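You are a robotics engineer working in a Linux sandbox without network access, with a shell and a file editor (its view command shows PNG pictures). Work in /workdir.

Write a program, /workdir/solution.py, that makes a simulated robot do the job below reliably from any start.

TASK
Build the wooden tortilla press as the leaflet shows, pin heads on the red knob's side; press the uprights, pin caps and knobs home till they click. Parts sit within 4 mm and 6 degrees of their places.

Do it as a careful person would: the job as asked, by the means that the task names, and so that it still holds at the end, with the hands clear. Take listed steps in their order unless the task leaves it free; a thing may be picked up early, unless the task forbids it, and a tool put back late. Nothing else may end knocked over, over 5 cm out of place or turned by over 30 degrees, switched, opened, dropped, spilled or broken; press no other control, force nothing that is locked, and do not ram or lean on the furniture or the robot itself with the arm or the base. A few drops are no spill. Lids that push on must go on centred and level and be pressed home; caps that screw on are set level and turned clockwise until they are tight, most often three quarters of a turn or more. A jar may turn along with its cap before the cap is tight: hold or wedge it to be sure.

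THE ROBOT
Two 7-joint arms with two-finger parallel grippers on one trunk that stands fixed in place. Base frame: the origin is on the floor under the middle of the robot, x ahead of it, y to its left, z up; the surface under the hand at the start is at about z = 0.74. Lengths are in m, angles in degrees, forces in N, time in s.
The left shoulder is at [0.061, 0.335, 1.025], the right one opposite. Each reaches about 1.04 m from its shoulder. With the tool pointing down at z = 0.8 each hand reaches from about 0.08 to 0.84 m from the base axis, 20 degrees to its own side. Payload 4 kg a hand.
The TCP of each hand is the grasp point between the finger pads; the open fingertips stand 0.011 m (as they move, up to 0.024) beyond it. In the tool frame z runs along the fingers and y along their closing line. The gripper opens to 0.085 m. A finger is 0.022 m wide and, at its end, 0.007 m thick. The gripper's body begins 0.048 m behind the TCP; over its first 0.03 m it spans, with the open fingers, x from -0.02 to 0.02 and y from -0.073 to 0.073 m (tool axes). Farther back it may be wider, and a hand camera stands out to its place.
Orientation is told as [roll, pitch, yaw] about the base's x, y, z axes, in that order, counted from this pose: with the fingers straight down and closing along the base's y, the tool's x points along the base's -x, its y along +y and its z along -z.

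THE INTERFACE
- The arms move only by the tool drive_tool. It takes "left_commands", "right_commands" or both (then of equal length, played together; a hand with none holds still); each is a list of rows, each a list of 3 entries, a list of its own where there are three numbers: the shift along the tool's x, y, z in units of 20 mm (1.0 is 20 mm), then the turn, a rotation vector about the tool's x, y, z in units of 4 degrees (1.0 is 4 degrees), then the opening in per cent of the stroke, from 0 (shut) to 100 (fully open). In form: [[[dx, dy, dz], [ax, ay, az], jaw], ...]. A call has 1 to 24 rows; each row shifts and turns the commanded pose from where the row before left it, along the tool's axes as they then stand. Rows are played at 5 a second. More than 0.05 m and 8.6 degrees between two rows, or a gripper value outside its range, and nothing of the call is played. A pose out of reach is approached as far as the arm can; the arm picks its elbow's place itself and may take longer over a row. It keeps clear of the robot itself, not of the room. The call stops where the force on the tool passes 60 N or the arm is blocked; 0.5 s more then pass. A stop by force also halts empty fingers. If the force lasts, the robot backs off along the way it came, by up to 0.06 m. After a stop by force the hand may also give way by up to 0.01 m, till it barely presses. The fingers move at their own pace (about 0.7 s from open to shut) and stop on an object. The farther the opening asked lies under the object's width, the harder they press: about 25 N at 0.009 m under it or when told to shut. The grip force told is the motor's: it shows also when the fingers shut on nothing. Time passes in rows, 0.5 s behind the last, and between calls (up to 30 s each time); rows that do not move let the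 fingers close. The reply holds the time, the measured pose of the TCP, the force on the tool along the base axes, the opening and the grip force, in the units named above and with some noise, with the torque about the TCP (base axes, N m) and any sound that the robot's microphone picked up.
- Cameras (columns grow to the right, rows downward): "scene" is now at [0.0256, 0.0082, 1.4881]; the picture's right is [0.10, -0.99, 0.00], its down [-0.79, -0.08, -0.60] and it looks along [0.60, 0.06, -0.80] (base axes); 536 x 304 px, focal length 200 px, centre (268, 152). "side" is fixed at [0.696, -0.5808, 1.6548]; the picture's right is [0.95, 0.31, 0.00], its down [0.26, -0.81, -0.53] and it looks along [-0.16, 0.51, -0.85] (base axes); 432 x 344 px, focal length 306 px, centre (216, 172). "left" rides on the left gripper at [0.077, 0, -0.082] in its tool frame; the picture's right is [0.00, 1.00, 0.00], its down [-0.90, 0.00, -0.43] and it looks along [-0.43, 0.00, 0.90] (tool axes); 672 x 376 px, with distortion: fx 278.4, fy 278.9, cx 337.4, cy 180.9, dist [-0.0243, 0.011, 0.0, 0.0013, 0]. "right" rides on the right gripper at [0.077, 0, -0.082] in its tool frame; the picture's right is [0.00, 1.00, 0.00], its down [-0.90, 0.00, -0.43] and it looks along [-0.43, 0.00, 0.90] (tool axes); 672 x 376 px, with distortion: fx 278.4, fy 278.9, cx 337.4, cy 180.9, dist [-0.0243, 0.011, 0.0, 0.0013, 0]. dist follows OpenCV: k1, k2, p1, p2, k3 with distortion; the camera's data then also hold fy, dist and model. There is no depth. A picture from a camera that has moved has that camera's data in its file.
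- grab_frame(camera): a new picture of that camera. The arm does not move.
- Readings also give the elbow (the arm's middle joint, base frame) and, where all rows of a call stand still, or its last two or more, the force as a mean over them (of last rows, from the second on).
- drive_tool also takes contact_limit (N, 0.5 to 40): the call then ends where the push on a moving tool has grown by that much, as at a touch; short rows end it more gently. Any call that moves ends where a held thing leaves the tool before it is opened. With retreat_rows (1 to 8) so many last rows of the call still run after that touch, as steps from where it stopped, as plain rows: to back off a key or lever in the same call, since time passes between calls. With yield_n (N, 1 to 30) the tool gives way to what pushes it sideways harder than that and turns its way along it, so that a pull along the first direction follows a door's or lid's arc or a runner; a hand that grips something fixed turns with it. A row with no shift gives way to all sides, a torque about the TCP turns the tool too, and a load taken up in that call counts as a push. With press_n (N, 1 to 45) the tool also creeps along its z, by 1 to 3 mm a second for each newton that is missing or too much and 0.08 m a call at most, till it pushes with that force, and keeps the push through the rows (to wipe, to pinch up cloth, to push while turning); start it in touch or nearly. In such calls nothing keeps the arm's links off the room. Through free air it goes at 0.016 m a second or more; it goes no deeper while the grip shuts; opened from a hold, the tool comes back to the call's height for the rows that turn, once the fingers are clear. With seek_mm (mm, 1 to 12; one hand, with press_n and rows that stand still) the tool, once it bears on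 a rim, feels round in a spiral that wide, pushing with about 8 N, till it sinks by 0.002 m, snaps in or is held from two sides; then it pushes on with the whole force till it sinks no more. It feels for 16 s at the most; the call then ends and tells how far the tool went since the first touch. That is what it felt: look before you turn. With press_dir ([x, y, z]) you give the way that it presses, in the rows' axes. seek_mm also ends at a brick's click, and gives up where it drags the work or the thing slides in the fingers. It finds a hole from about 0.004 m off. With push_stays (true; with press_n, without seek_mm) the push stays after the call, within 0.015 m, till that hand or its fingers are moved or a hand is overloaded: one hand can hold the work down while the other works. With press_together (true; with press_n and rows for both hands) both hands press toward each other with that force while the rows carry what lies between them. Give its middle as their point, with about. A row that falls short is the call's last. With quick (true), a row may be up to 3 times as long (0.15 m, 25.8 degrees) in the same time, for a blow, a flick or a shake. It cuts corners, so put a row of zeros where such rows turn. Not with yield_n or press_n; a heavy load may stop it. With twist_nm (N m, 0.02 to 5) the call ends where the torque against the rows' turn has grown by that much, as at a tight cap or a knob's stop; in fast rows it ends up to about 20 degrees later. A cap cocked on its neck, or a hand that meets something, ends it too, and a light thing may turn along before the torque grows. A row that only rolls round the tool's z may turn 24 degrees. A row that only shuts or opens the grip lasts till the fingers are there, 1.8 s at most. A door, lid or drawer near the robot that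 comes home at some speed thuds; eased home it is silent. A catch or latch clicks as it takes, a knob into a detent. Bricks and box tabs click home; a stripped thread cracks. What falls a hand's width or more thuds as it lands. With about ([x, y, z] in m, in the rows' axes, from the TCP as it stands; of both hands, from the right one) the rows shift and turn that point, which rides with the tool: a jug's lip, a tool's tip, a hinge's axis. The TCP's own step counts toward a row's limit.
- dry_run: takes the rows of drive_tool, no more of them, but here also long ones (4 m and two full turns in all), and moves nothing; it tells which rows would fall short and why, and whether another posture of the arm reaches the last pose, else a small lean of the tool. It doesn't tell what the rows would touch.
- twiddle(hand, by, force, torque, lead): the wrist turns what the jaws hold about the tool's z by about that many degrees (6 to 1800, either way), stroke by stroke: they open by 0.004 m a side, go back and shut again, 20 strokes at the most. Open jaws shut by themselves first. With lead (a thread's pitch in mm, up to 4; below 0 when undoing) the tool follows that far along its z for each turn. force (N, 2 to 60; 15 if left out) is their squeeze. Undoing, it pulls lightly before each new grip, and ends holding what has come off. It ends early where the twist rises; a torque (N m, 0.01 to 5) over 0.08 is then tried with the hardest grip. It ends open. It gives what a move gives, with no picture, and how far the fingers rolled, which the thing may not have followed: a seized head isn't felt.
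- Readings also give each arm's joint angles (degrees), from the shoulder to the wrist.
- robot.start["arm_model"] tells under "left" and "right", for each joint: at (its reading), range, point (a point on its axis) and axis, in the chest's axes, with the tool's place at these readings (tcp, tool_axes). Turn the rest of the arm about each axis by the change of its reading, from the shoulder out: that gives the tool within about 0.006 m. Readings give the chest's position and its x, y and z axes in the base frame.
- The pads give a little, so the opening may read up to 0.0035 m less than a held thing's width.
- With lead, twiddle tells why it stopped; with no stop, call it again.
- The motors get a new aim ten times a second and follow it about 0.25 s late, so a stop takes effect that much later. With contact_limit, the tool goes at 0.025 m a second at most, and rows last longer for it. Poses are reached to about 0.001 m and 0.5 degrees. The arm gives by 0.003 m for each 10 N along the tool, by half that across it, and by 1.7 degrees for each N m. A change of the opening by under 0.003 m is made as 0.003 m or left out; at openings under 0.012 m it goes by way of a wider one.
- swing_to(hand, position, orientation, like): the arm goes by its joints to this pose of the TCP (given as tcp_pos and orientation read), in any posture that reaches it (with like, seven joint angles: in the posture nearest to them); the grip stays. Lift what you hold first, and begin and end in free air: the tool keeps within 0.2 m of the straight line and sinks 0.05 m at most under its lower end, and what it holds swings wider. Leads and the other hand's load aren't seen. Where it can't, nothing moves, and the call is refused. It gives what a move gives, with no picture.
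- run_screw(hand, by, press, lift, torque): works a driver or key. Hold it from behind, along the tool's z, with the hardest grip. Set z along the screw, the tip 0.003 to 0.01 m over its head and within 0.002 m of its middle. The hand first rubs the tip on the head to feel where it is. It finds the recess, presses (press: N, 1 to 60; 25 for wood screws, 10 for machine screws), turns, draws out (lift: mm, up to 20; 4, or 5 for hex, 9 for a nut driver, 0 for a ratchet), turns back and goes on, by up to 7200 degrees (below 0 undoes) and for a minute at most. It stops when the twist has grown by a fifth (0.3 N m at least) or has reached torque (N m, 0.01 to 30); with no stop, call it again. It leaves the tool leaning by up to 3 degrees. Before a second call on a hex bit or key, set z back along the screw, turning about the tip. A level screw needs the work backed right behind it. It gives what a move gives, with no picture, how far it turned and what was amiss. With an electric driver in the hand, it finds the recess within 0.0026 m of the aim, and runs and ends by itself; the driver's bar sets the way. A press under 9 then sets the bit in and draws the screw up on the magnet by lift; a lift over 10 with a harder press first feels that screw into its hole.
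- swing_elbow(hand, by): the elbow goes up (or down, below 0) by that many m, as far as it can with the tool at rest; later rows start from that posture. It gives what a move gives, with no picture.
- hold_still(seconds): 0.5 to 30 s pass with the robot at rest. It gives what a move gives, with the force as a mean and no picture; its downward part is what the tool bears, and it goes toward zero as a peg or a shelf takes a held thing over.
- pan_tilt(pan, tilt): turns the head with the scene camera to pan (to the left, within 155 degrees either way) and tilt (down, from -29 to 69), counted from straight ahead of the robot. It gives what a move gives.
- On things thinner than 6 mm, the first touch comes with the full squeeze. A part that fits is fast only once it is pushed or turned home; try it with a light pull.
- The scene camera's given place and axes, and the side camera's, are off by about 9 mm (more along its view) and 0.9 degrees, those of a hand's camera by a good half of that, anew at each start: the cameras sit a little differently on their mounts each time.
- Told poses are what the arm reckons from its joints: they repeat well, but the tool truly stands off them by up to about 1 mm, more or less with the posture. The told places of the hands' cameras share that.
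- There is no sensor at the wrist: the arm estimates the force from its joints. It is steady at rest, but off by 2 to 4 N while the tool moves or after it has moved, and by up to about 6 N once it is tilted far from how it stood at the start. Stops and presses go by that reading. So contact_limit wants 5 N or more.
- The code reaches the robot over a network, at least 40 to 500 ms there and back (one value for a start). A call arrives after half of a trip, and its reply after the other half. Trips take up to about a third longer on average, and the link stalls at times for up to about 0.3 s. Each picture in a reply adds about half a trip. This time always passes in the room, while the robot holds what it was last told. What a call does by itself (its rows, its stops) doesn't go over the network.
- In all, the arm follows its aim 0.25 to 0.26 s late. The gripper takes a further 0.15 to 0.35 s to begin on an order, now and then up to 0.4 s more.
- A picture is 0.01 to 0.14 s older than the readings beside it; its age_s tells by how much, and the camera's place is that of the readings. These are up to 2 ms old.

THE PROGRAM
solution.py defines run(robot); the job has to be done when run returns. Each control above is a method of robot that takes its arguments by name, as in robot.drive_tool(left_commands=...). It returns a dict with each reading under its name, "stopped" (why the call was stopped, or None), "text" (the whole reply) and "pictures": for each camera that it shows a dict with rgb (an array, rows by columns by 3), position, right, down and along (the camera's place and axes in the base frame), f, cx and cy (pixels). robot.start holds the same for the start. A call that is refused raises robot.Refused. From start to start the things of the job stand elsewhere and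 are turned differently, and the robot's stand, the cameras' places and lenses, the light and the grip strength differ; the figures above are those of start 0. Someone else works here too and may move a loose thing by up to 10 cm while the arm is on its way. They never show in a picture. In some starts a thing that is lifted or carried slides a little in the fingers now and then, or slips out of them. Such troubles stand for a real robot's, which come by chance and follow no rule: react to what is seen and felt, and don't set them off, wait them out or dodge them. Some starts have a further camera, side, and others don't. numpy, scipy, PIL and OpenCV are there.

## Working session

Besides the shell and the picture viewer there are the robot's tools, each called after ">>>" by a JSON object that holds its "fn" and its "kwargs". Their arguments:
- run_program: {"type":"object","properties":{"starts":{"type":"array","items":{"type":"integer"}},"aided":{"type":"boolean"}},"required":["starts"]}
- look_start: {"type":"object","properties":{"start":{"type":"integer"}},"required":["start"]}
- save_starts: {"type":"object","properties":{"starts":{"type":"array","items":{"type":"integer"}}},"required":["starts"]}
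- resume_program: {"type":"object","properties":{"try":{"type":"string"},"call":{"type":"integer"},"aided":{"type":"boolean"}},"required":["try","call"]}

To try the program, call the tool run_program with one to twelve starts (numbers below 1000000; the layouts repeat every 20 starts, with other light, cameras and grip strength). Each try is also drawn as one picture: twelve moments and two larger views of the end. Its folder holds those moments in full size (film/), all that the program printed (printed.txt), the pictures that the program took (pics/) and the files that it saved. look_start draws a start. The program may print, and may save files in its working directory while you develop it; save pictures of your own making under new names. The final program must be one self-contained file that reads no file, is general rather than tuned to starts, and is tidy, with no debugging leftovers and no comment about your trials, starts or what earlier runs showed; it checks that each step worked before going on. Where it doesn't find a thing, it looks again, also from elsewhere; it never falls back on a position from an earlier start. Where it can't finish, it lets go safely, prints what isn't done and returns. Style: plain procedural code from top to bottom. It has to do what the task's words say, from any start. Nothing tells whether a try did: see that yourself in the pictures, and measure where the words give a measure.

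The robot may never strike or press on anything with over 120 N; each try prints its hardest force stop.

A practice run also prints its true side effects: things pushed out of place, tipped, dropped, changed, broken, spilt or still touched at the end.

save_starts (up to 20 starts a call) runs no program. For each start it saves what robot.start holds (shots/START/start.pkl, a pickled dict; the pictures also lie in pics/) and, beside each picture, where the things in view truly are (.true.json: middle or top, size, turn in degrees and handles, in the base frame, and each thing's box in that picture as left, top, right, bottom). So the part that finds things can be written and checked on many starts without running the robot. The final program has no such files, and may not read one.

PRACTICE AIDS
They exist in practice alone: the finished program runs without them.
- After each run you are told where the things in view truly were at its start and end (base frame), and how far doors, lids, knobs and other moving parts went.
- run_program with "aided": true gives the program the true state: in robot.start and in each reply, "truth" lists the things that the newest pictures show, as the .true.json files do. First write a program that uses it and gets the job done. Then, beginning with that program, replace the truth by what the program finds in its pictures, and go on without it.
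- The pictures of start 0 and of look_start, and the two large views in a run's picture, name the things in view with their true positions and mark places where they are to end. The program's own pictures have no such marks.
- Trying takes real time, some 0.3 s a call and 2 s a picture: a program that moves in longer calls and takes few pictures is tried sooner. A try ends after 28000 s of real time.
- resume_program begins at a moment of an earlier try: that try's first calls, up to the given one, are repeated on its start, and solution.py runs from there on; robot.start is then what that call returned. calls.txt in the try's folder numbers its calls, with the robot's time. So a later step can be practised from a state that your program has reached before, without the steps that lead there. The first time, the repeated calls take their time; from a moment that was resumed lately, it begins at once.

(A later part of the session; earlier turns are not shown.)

```bash
cd /workdir && cat p5_c_task.py
```

```text
# ---------------------------------------------------------------- taking, laying down and sliding

ARM_GIVE = 0.0005     # m for each N
MOST_TROUBLES = 9     # in a row
PECKS = 0.0012 * np.array([(0, 0), (0, 0), (1, 0), (-1, 0), (0, 1), (0, -1), (2, 0), (-2, 0), (0, 0)])


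def actual_grasp(hand):
    return {**NOW[hand + " grasp"], "pose": inv(HELD[hand][1])}


def bounds(view, name, pose):
    pixels = project(view, carry(pose, shape(name)["corners"]))[0]
    return np.array([pixels.min(0), pixels.max(0)])


def grip_freedom(hand, shifts=0.001, degrees=1.5):
    """A held part slides between the pads, and turns about their closing line."""
    return freedom((shifts, 0.0005, shifts), (0.6, degrees, 0.6), tool(hand)[:3, :3])


def slid_pose(hand, views):
    """The quality and the pose of the held part's best fit, however it may have slid in the fingers."""
    (name, grip), here = HELD[hand], views[0]["tools"][hand]
    starts = [here @ shift(x, 0, z) @ turn(EY, angle) @ grip for x, z in [(0, 0), *circle(0.006, 6)] for angle in (-12, 0, 12)]
    return refit(name, views, world(), starts, grip_freedom(hand, 0.003, 6))


def check_grip(hand, view):
    """Finds out from the picture how the part sits in the fingers now. Where it seems to have slid,
    the other hand's camera is asked too."""
    (name, grip), here = HELD[hand], view["tools"][hand]
    check_hold(hand)
    quality, pose = refit(name, [view], world(), [here @ grip], grip_freedom(hand))
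    dbg("grip", name, quality, *grip_change(here, grip, pose))
    better, slid = slid_pose(hand, [view]) if quality < 0.6 else (quality, pose)
    if better > max(SEEN, quality + 0.08) and np.abs(bounds(view, name, slid) - bounds(view, name, pose)).max() > 3:
        dbg("grip again", name, better, *grip_change(here, grip, slid))
        across = look_across(hand)
        if across:
            quality, pose = slid_pose(hand, [view, across])
            dbg("grip across", name, quality, *grip_change(here, grip, pose), across["id"])
        elif better > quality + 0.25:
            quality, pose = better, slid
    if quality > 0.25:
        HELD[hand] = name, inv(here) @ pose


def open_up(hand):
    """Opens the empty fingers as far as there is room, out of the camera's way."""
    maps = ground()
    set_jaws(hand, next((wide for wide in (STROKE, 0.06, 0.04) if np.isfinite(crowding(maps, tool(hand)[None], wide)[0])), gap(hand)))


def sight(hand, name=None, free=ON_TABLE):
    """Takes a picture, and corrects from it the poses of what the hand holds and of the named part."""
    view = snap(hand)
    if hand in HELD:
        check_grip(hand, view)
    need(name is None or confirm(name, [view], free=free, least=0.3), f"the {name} isn't where it was")
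    dbg("sight", view["id"], truth_of(name), truth_of(HELD.get(hand, [None])[0]))
    return view


def feel(hand, goal, limit=7):
    """Moves gently to the goal or to the first touch; tells how far short it stopped."""
    slide(hand, goal, 0.005, contact_limit=limit)
    return apart(tool(hand), goal)[0]


def rise(hand, by=HOVER):
    slide(hand, within_reach(hand, moved(tool(hand), by * EZ), 0, 0.73), 0.02)


def close_on(choice, onward=()):
    """Brings the hand down around the part and shuts it; returns the tool's pose in the part's frame."""
    name, hand = choice["name"], choice["hand"]
    dbg("take", name, hand, "cost", choice["cost"], "lean", lean_of(choice["grasp"]["pose"]), lean_of(choice["tool"]), "open", choice["opening"], choice.get("layover") is not None)
    offset = inv(PARTS[name]) @ choice["tool"]
    park(OTHER[hand])
    need(go(hand, [moved(choice["tool"], HOVER * EZ), choice["tool"], *onward]), f"the {hand} arm can't get to the {name}")
    set_jaws(hand, choice["opening"])
    sight(hand, name)
    goal = PARTS[name] @ offset
    settle(hand, moved(goal, 0.035 * EZ))
    need(feel(hand, goal) < 0.0025, f"the fingers met something beside the {name}")
    settle(hand, goal)
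    set_jaws(hand, 0)
    NOW[hand + " grasp"] = choice["grasp"]
    dbg("shut", gap(hand), NOW[hand + "_gripper_force"], F(hand))
    need(holds_on(hand), f"the fingers missed the {name}")
    return offset


def take(choice):
    name, hand = choice["name"], choice["hand"]
    NOW["choice"] = choice
    HELD[hand] = name, inv(close_on(choice))
    NOW[hand + " origin"] = PARTS.pop(name)
    rise(hand)
    sight(hand)


def release(hand, opening, back=(0, 0, 0)):
    """Opens the fingers, draws them back by the shift and takes them up; returns the part's name."""
    name, grip = HELD.pop(hand)
    note(name, tool(hand) @ grip)
    set_jaws(hand, opening)
    if np.any(back):
        slide(hand, moved(tool(hand), back), 0.01)
    rise(hand)
    return name


def lay_down(hand, first=()):
    """Lays the held part down in the first of these poses that the hand can manage; else on any free place,
    or back where it came from. Where the fingers stand out under it, it is let go just over the place."""
    park(OTHER[hand])
    name, maps = load(hand), ground(load(hand))
    places = layovers(name, maps)
    for pose, drop in [(p, 0) for p in [*first, *places, NOW[hand + " origin"]]] + [(p, z) for z in (0.004, 0.009) for p in places]:
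        (cost,), ((goal,),), (opening,) = at_rest(hand, name, [actual_grasp(hand)], moved(pose, drop * EZ), RELEASE_ROOM, maps)
        resting = goal @ HELD[hand][1]
        if np.isfinite(cost) and go(hand, [moved(goal, 0.03 * EZ), goal], maps):
            check_grip(hand, snap(hand))
            feel(hand, moved(resting @ inv(HELD[hand][1]), -0.0005 * EZ), 5)
            release(hand, opening)
            note(name, moved(resting, -drop * EZ))
            sight(hand, name)
            return
    need(False, f"there is no place to lay the {name} down")


def push_direction(hand, direction):
    return list(tool(hand)[:3, :3].T @ direction)


def reach_for(name, face, most, by=(0, 0, 0), hands=HANDS):
    """Takes the fingertips of one of the hands over a face of the part, looks at it once more and shuts them.
    Returns the hand and its pose on the face, in the part's frame."""
    maps = ground()
    options = [(cost, hand, pose) for hand in hands for pose, cost in zip(*pokes(hand, face, maps, most, by))]
    for _, hand, pose in sorted(options, key=lambda o: o[0])[:24:2]:
        if OTHER[hand] in hands:
            park(OTHER[hand])
        near = moved(pose, 0.015 * face[:3, 2])
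        if go(hand, [moved(near, 0.03 * EZ), near, moved(pose, by)], maps):
            dbg("poke", name, hand, lean_of(pose), _)
            offset = inv(PARTS[name]) @ pose
            open_up(hand)
            sight(hand, *(("base", ON_BASE) if name in BUILT else (name,)))
            set_jaws(hand, 0)
            return hand, offset
    need(False, f"no hand can get to the {name}")


def top_of(name):
    spot = carry(PARTS[name], EZ * PIN_HEAD / 2) if name in PIN_SHAFT else middle_of(name)
    return frame(at=np.append(spot[:2], height_at(heights({name: PARTS[name]}), spot)))


def touch_top(name, most, by=(0, 0, 0)):
    """Sets the shut fingertips of a hand on top of the part; returns the hand."""
    hand, offset = reach_for(name, top_of(name), most, by)
    slide(hand, moved(PARTS[name] @ offset, 0.01 * EZ))
    need(feel(hand, moved(PARTS[name] @ offset, -0.005 * EZ), 5) < 0.01, f"the fingers met something above the {name}")
    return hand


def follow_up(hand, name, by):
    """Lifts the hand from a part that it slid, and looks where the part is now."""
    rise(hand, 0.07)
    note(name, moved(PARTS[name], by))
    open_up(hand)
    starts = [moved(PARTS[name], -share * by) for share in (0, 0.1, 0.2, 0.35)]
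    need(confirm(name, [snap(hand)], starts, ON_TABLE, 0.6), f"the {name} didn't slide as it should")


def drag(name, by):
    """Slides a light part over the table, with the shut fingertips pressed on its top."""
    dbg("drag", name, by)
    hand = touch_top(name, 45, by)
    press = {"press_n": 8, "press_dir": push_direction(hand, -EZ)}
    drive(hand, [], rest=3, **press)
    slide(hand, moved(tool(hand), by), 0.005, **press)
    follow_up(hand, name, by)


def draw_base_near():
    """If the base's far end is hard to reach, pulls the base nearer by a pair of its mortises or by an upright."""
    far = carry(PARTS["base"], shape("base")["corners"])[:, 0].max()
    ways = [np.array([-x, y, 0]) for x in np.arange(far - 0.67, 0.025, -0.015) for y in (0, 0.012, -0.012, 0.03, -0.03)]
    ways = clear_slides("base", ways) if far > 0.72 and not HELD else []
    handles = ["base"] + [name for name in HOME if kind(name) in ("cheek", "post")] if ways else []
    choice = min((easiest(name, ((0.0018, 0),) if name == "base" else PICK_ROOM) for name in handles),
                 key=lambda c: c["cost"], default={"cost": np.inf})
    if np.isfinite(choice["cost"]):
        hand = choice["hand"]
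        close_on(choice, [moved(choice["tool"], ways[0])])
        start = tool(hand)
        slide(hand, moved(start, ways[0]), 0.005, contact_limit=30)
        by = (tool(hand) - start)[:3, 3] * (1, 1, 0)
        dbg("pulled", ways[0], by, F(hand))
        set_jaws(hand, choice["opening"])
        follow_up(hand, "base", by)


def loose_parts():
    return [name for name in PARTS if name not in BUILT and name not in FLOORED]


def turn_up(choice):
    """Turns the lever up from its side: it is set on one edge, past its balance, and wiped over by the upper finger."""
    name, hand = choice["name"], choice["hand"]
    up = np.sign(PARTS[name][2, 0])
    edge = np.array([-0.012 * up, 0, -0.013])
    take(choice)
    maps = ground(name)
    for pose in layovers(name, maps):
        tipped, back = pose @ frame(at=edge) @ turn(EY, -40 * up) @ frame(at=-edge), 0.035 * up * pose[:3, 0]
        (cost,), ((_, goal),), (opening,) = holds(hand, name, [actual_grasp(hand)], np.array([[moved(tipped, back), tipped]]), RELEASE_ROOM[:2], maps)
        if np.isfinite(cost) and go(hand, [moved(goal, 0.03 * EZ), goal, moved(goal, back)], maps):
            feel(hand, moved(goal, -0.0005 * EZ), 5)
            release(hand, opening, back)
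            note(name, pose)
            sight(hand, name)
            return
    need(False, f"there is no room to turn the {name} up")


def set_aside(name):
    """Lays the part on a free place, if it can be grasped."""
    choice = easiest(name)
    if np.isfinite(choice["cost"]):
        take(choice)
        lay_down(choice["hand"])
    return np.isfinite(choice["cost"])


def unblock(name, goal):
    """Where no grasp serves: turns the lever up, lays elsewhere what lies close to the part or to its goal, or nudges the part."""
    choice = easiest(name)
    if name == "lever" and np.isfinite(choice["cost"]) and not choice["grasp"]["final"]:
        return turn_up(choice)
    spots, near = (goal[None, :3, 3], 0.15) if np.isfinite(choice["cost"]) else (carry(PARTS[name], part_cloud(name)), 0.04)
    others = [(clearance(other, carry(inv(PARTS[other]), spots)).min(), other) for other in loose_parts() if other != name]
    if not any(set_aside(other) for distance, other in sorted(others) if distance < near):
        ways = clear_slides(name, 0.04 * slide_ways(name))
        need(ways, f"the {name} can't be grasped")
        drag(name, ways[len(ways) // 2])


def on_base(name):
    """Whether the part lies on the base, or leans on it."""
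    points = carry(inv(PARTS["base"]) @ PARTS[name], part_cloud(name))
    return ((np.abs(points) < shape("base")["size"] / 2)[:, :2].all(1) & (points[:, 2] > -0.003)).mean() > 0.1


def fetch(part, goal, extra):
    """Gets a part of this kind into a hand, gripped so that it can go to its goal."""
    for _ in range(6):
        names = [name for name in loose_parts() if kind(name) == part]
        need(names, f"no {part} is found")
        choice = min((plan(name, goal, extra) for name in names), key=lambda o: (o["cost"] - 9 * on_base(o["name"]), o["pick"]))
        (cost, by), name = min((best_slide(name), name) for name in names) if choice["pick"] > 2.5 else ((np.inf, None), None)
        if cost + 2 < choice["pick"]:
            drag(name, np.array(by))
        elif np.isinf(choice["cost"]):
            unblock(choice["name"], goal)
        else:
            take(choice)
            if choice["layover"] is None:
                return
            lay_down(choice["hand"], [choice["layover"]])
    need(False, f"no good grip on a {part} is found")


# ---------------------------------------------------------------- the steps of the leaflet

def step(part, seat, host="base"):
    return {"part": part, "seat": seat, "host": host}


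PIN_STEPS = {"long pin": step("long pin", shift(CHEEK_X + 0.009, SLOT_Y, CHEEK_HOLE) @ turn(EY, 90)),
             "short pin": step("short pin", shift(POST_X + 0.009, -SLOT_Y, POST_HOLE) @ turn(EY, 90))}


def pair(part, x, y):
    """The steps for two uprights, the farther one first."""
    return [step(part, shift(side * x, y, 0)) for side in sorted((1, -1), key=lambda s: -s * PARTS["base"][0, 0])]


def leaflet_steps():
    return (pair("cheek", CHEEK_X, SLOT_Y)
            + [step("plate", np.eye(4)),
               PIN_STEPS["long pin"],
               step("cap", shift(0, 0, -2 * CHEEK_X - 0.018) @ turn(EY, 180), "long pin"),
               step("red knob", frame(at=PLATE_PEG), "plate")]
            + pair("post", POST_X, -SLOT_Y)
            + [step("lever", shift(0, -SLOT_Y, POST_HOLE)),
               PIN_STEPS["short pin"],
               step("cap", shift(0, 0, -2 * POST_X - 0.018) @ turn(EY, 180), "short pin"),
               step("green knob", frame(at=LEVER_PEG), "lever")])


def goal_of(job):
    return PARTS[job["host"]] @ job["seat"]


def bring(job):
    """Takes the held part over its place. Returns the hand, and notes in the job the part's turn about its axis,
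    how far short of home the fingers must stop, and their opening for letting go."""
    hand, = HELD
    park(OTHER[hand])
    name, maps = load(hand), ground(load(hand))
    (cost,), ((waiting, inmost),), (opening,) = at_goal(hand, name, [actual_grasp(hand)], goal_of(job), maps)
    dbg("bring", name, cost, opening, lean_of(waiting))
    need(np.isfinite(cost), f"the {name} can't go to its place in this grip")
    off = inv(goal_of(job)) @ inmost @ HELD[hand][1]
    job.update(spin=frame(off[:3, :3]), short=off[2, 3], opening=opening)
    hover = moved(waiting, 0.025 * EZ)
    vantages = [hover]
    if name == "plate":     # it hides the base from straight above
        vantages = [moved(hover, PARTS["base"][:3, :3] @ (x, 0.015, 0)) for x in (0.1, -0.1)]
        vantages = [moved(pose, EZ * max(0, 0.02 - headroom(maps[-1], pose[None] @ HELD[hand][1], part_cloud(name))[0]))
                    for pose in sorted(vantages, key=lambda pose: np.linalg.norm(pose[:3, 3] - ARM[hand]["shoulder"]))]
    need(any(go(hand, [pose, hover, waiting, inmost], maps) for pose in vantages),
         f"the {hand} arm can't get to the place of the {name}")
    return hand


def tool_for(hand, job, out):
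< truncated lines 335-339 >
...):
    """Sets the held part just before its place, by two pictures of both."""
    out = travel(load(hand))
    sight(hand, "base", ON_BASE)
    settle(hand, moved(tool_for(hand, job, out + 0.005), 0.02 * EZ))
    settle(hand, tool_for(hand, job, out + 0.005))
    view = sight(hand)
    need(confirm("base", [view], free=FINE, least=0.3), "the base isn't where it was")
    if job["host"] in HINGED:
        confirm_hinged(job["host"], [view])
    settle(hand, tool_for(hand, job, out + 0.003))


def short_of_home(name, job):
    """How far the part stands out from its place, how far it is off to the side, and by how many degrees it is askew."""
    off = inv(goal_of(job)) @ world()[name]
    if name in HINGED:
        hole = np.array([0, SLOT_Y, CHEEK_HOLE]) * (name == "plate")
        return off[2, 3], np.linalg.norm((carry(off, hole) - hole)[:2]), apart(off, np.eye(4))[1]
    return off[2, 3], np.linalg.norm(off[:2, 3]), np.degrees(np.arccos(min(off[2, 2], 1)))


def press(hand, direction, push, **options):
    drive(hand, [], rest=8, press_n=push, press_dir=push_direction(hand, direction), **options)


def line_up_across(hand, job):
    """Corrects how the held part stands to its place, by a picture of both from each of the hands."""
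    name, host, view = load(hand), job["host"], snap(hand)
    across = look_across(hand)
    if across:
        quality, pose = slid_pose(hand, [view, across])
        across["sway"] = freedom((0.002,) * 3, (0.3,) * 3)
        groups = [([name], grip_freedom(hand)), (list(with_riders(host, PARTS[host])), ON_BASE)]
        poses, found = fit([view, across], {**world(), name: pose}, groups, (6, 5, 4, 3, 2, 2, 1.5, 1.5))
        dbg("across", name, quality, found.ravel(), *grip_change(tool(hand), HELD[hand][1], poses[name]), (np.array(apart(PARTS[host], poses[host])) * (1000, 1)).round(1), across["id"])
        if (found[:, 0] > 0.35 * found[:, 1]).all():
            HELD[hand] = name, inv(view["tools"][hand]) @ poses[name]
            note(host, poses[host])
        dbg("now", rel(job, hand), truth_of(host), truth_of(name))


def is_in(hand, job):
    """Whether the held part is as far in its place as the fingers may take it. One that has clicked is home."""
    if NOW["clicked"]:
        HELD[hand] = load(hand), inv(tool(hand)) @ goal_of(job) @ job["spin"]
    return short_of_home(load(hand), job)[0] < job["short"] + 0.004


def on_rim(hand, job):
    return short_of_home(load(hand), job)[0] > 0.7 * travel(load(hand))


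def follow_base(hand, shifts=()):
    """How well a new picture shows the base where it was, or moved by one of the shifts; there it is noted."""
    quality, pose = refit("base", [snap(hand)], world(), [moved(PARTS["base"], by) for by in (0 * EZ, *shifts)], ON_BASE)
    if len(shifts) and quality > SEEN:
        note("base", pose)
    return quality


def comes_out(hand, job, quality):
    """Draws the held part out of its place again. If the base no longer shows with about that quality where
    it was, it has come along: then the part sits fast, and is put back."""
    start, outward = tool(hand), goal_of(job)[:3, 2]
    first = 0.015 * (1 + outward[2])
    way = max(travel(load(hand)) + 0.01 - short_of_home(load(hand), job)[0], first)
    slide(hand, moved(start, first * outward), 0.005)
    free = quality < 0.35 or follow_base(hand) > 0.6 * quality
    slide(hand, moved(start, way * outward * free), 0.01)
    return free


def get_in(hand, job):
    """Slides the held part into its place as far as the fingers may go. Where it catches, the other hand's camera
    has a look; then it is tried a little to the sides, first along the line of sight, and at last in a spiral.
    It is drawn out again unless it went in."""
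    name, inward, aside = load(hand), -goal_of(job)[:3, 2], np.zeros(3)
    across = unit(np.cross(inward, goal_of(job)[:3, 3] - (tool(hand) @ MOUNT[hand])[:3, 3]))
    for attempt, peck in enumerate(PECKS):
        if attempt == 1:
            slide(hand, moved(tool(hand), -0.005 * inward * on_rim(hand, job)), rest=2)
            line_up_across(hand, job)
        if attempt and on_rim(hand, job):
            aside = peck @ [np.cross(across, inward), across]
            settle(hand, moved(tool_for(hand, job, travel(name) + 0.003), aside))
        feel(hand, moved(tool_for(hand, job, job["short"] - 0.001), aside))
        dbg("felt", rel(job, hand), F(hand))
        check_hold(hand)
        if not is_in(hand, job) and (attempt or not on_rim(hand, job)):
            press(hand, inward, 10, **({"seek_mm": 4} if attempt == len(PECKS) - 1 else {}))
            dbg("pressed", rel(job, hand), F(hand))
        if is_in(hand, job):
            break
    quality = follow_base(hand)
    dbg("base check", name, quality)
    if quality < 0.3:
        quality = follow_base(hand, [*np.column_stack([circle(0.009, 6), np.zeros(6)]), *np.outer((0.015, 0.03), inward * (1, 1, 0))])
        dbg("base followed", quality, truth_of("base"))
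    went_in = is_in(hand, job) and (NOW["clicked"] or quality > 0.25 and short_of_home(name, job)[1] < 0.005)
    need(went_in or not comes_out(hand, job, quality), f"the {name} doesn't go into its place")


def leave(hand, job):
    """Lets go of the part in its place, and looks how it sits there; returns its name."""
    outward = goal_of(job)[:3, 2]
    name = release(hand, job["opening"], outward * min(travel(load(hand)) + 0.005 - job["short"], 0.03) * (outward[2] < 0.5))
    BUILT[name] = inv(PARTS["base"]) @ PARTS[name]
    look_over(hand, name, job)
    return name


def seated(name, job, out=0.0):
    """The part's pose when it is true to its place, but stands so far out."""
    off = inv(goal_of(job)) @ PARTS[name]
    yaw = np.degrees(np.arctan2(off[1, 0], off[0, 0]))
    return goal_of(job) @ shift(0, 0, out) @ turn(EZ, yaw if kind(name) in ROUND else 180 * round(yaw / 180))


def look_over(hand, name, job):
    """Finds out from a picture how the part sits in its place."""
    open_up(hand)
    out = short_of_home(name, job)[0]
    left_at, out = PARTS[name] @ shift(0, 0, max(-out, 0)), max(out, 0) * (name not in HINGED)
    note(name, seated(name, job, out))
    view = sight(hand, "base", ON_BASE)
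    if job["host"] in HINGED:
        confirm_hinged(job["host"], [view])
    free = freedom((0.002, 0.002, 0.0003 if name in HINGED else 0.002), (0.3, 0.3, 1.5), PARTS[name][:3, :3])
    need(confirm(name, [view], [seated(name, job, out), left_at], free, 0.33), f"the {name} isn't in its place")
    dbg("sits", name, rel(job, None, name), truth_of(name))


def plug(job, name):
    """An upright or a knob: set in its place and pressed till it clicks."""
    if name is None:
        hand = bring(job)
        line_up(hand, job)
        get_in(hand, job)
        press(hand, -EZ, 36)
        dbg("pressed home", rel(job, hand), F(hand))
        name = leave(hand, job)
    if not NOW["clicked"]:
        hand = touch_top(name, 30)
        press(hand, -EZ, 44)
        rise(hand)
        note(name, seated(name, job))
        look_over(hand, name, job)
    return name


def lay_in(job, name):
    """The plate or the lever: laid between its uprights, with its hole in line with theirs."""
    if name is None:
        hand = bring(job)
        line_up(hand, job)
        get_in(hand, job)
        name = leave(hand, job)
    return name


def end_face(name):
    """The outer end of a pin's head or of a cap."""
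    return PARTS[name] @ shift(0, 0, shape(name)["corners"][:, 2].max())


def push_end(name, job, hands=HANDS):
    """Pushes a pin or a cap gently towards home with the shut fingertips, and stays there; returns the hand."""
    hand, offset = reach_for(name, end_face(name), 90, hands=hands)
    slide(hand, moved(PARTS[name] @ shift(0, 0, 0.015) @ offset, 0.01 * EZ))
    settle(hand, PARTS[name] @ shift(0, 0, 0.006) @ offset)
    feel(hand, seated(name, job, -0.001) @ offset)
    note(name, seated(name, job, (inv(goal_of(job)) @ tool(hand) @ inv(offset))[2, 3]))
    dbg("pushed", rel(job, None, name), F(hand))
    return hand


def leave_end(hand, name):
    slide(hand, moved(tool(hand), 0.01 * PARTS[name][:3, 2]))
    rise(hand)


def run_through(job, name):
    """A pin: led through the holes, then pushed up to its head."""
    if name is None:
        hand = bring(job)
        line_up(hand, job)
        get_in(hand, job)
        name = leave(hand, job)
    hand = push_end(name, job)
    leave_end(hand, name)
    look_over(hand, name, job)
    return name


def shift_both(shifts):
    count = int(max(np.linalg.norm(by) for by in shifts.values()) / 0.002) + 2
    act("drive_tool", **{hand + "_commands": [[list(tool(hand)[:3, :3].T @ by / count / 0.02), [0, 0, 0], jaw(hand)]] * count
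                         + still_rows(hand, 2) for hand, by in shifts.items()})


def squeeze(hand, inward):
    """Presses both hands towards each other, ever harder, till a click is heard; then eases them off together."""
    resting = {h: force(h) for h in HANDS}
    sunk = {h: np.zeros(3) for h in HANDS}
    for push in (14, 22, 29, 36, 42, 46, 46):
        shifts = {h: ARM_GIVE * (force(h) - resting[h] + push * inward * (1 if h == hand else -1)) for h in HANDS}
        shift_both(shifts)
        sunk = {h: sunk[h] + shifts[h] for h in HANDS}
        dbg("squeeze", push, *[(F(h), (sunk[h] * 1000).round(1), tool(h)[:3, 3]) for h in HANDS])
        if NOW["clicked"] or NOW["stopped"]:
            break
    shift_both({h: -sunk[h] for h in HANDS})
    dbg("eased", *[(F(h), tool(h)[:3, 3]) for h in HANDS])


def cap_pin(job, name):
    """A cap: pushed on the pin's end till it clicks, while the other hand backs the pin's head."""
    host = job["host"]
    if name is None:
        hand = bring(job)
        sight(hand)
        push_end(host, PIN_STEPS[host], [OTHER[hand]])
        line_up(hand, job)
        get_in(hand, job)
        squeeze(hand, -goal_of(job)[:3, 2])
        leave_end(OTHER[hand], host)
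        name = leave(hand, job)
    if not NOW["clicked"]:
        hand = OTHER[push_end(host, PIN_STEPS[host])]
        push_end(name, job, [hand])
        squeeze(hand, -goal_of(job)[:3, 2])
        leave_end(OTHER[hand], host)
        leave_end(hand, name)
        look_over(hand, name, job)
    return name


METHODS = {"cheek": plug, "post": plug, "red knob": plug, "green knob": plug, "plate": lay_in, "lever": lay_in,
           "long pin": run_through, "short pin": run_through, "cap": cap_pin}


def occupant(job):
    """The part that already stands in the step's place, home or not."""
    for name in [name for name in PARTS if kind(name) == job["part"] and name not in HOME]:
        out, aside, askew = short_of_home(name, job)
        if name in HINGED:
            if abs(out) < 0.003 and aside < 0.0018 and askew < 2:
                return name
        elif -0.003 < out < travel(name) - 0.004 and aside < 0.004 and askew < 8:
            return name
    return None


def carry_out(job):
    need(job["host"] in PARTS, f"the {job['host']} isn't found")
    for hand in list(HELD):
        if (kind(load(hand)) != job["part"] or occupant(job)
                or np.isinf(at_goal(hand, load(hand), [actual_grasp(hand)], goal_of(job), ground(load(hand)))[0][0])):
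            lay_down(hand)
    draw_base_near()
    name = occupant(job)
    for other in [other for other in BUILT if other not in HOME]:
        del BUILT[other]
    if name is not None:
        BUILT[name] = inv(PARTS["base"]) @ PARTS[name]
    elif not HELD:
        for other in [other for other in loose_parts() if kind(other) != job["part"] and on_base(other)]:
            set_aside(other)
        extra = dict.fromkeys(HANDS, 0.0)
        for hand in HANDS if job["part"] == "cap" else ():
            crossed = ARM[hand]["side"] * goal_of(job)[1, 2] < -0.4
            extra[hand] = min(pokes(OTHER[hand], end_face(job["host"]), ground())[1], default=np.inf) + 10 * crossed
        fetch(job["part"], goal_of(job), extra)
    NOW["clicked"] = False
    name = METHODS[job["part"]](job, name)
    need(occupant(job) == name and short_of_home(name, job)[0] < 0.003, f"the {name} isn't fully in its place")
    if name not in HINGED:
        note(name, seated(name, job))
    HOME.append(name)


# ---------------------------------------------------------------- the whole job

def clear_hands():
    """Lifts both hands from the work; fingers that hold no known part open first."""
    for hand in HANDS:
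        if hand in HELD and not holds_on(hand):
            LOST[load(hand)] = tool(hand) @ HELD[hand][1]
            del HELD[hand]
        if tool(hand)[2, 3] < TABLE["z"] + 0.16:
            if hand not in HELD and gap(hand) > 0.004 and NOW[hand + "_gripper_force"] > 5:
                set_jaws(hand, gap(hand) + 0.008)
            rise(hand, 0.03 if hand in HELD else 0.07)


def recover(troubles):
    """Makes ready for a new attempt after so many troubles in a row. A part that nothing holds in its place yet is
    doubted. The one that gave trouble is mostly laid down, and looked at anew."""
    if HOME and HOME[-1] in (*HINGED, *PIN_SHAFT) and len(BUILT) == len(HOME):
        HOME.pop()
    clear_hands()
    offset, was = 0.03 * (troubles % 3 - 1), PARTS["base"]
    for hand in list(HELD):
        take_stock(offset)
        if troubles % 3 == 2 or troubles == 1 and apart(was, PARTS["base"])[0] > 0.01:
            return
        lay_down(hand)
    if FAILED and FAILED[-1]["name"] not in BUILT:
        forget(FAILED[-1]["name"])
    take_stock(offset)


def stand_down():
    """Lays down what the hands still hold, and takes them away from the work."""
    clear_hands()
    for hand in list(HELD):
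        lay_down(hand)
    for hand in HANDS:
        park(hand)


def run(robot):
    NOW.update(robot.start, robot=robot)
    load_arms(robot.start)
    steps, furthest, troubles, shaken = [], 0, 0, False
    dbg(dev_start(robot, steps))
    while len(HOME) < max(len(steps), 1) and troubles < MOST_TROUBLES:
        try:
            if not steps:
                get_bearings(0.03 * ((troubles + 1) % 3 - 1))
                steps = leaflet_steps()
            elif shaken:
                recover(troubles)
            dbg("STEP", len(HOME), steps[len(HOME)]["part"])
            checkpoint("step", steps=steps)
            carry_out(steps[len(HOME)])
            shaken = False
        except (RuntimeError, robot.Refused) as trouble:
            print("Trouble:", trouble)
            dbg("TROUBLE", trouble)
            troubles, shaken = troubles + 1, True
            FAILED.extend(filter(None, [NOW.pop("choice", None)]))
        if len(HOME) > furthest:
            furthest, troubles = len(HOME), 0
            FAILED.clear()
    try:
        stand_down()
    except (RuntimeError, robot.Refused) as trouble:
        print("Trouble:", trouble)
    left = [job["part"] for job in steps[len(HOME):]] if steps else ["everything"]
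    print("Not done: " + ", ".join(left) if left else "The press is built.")
```

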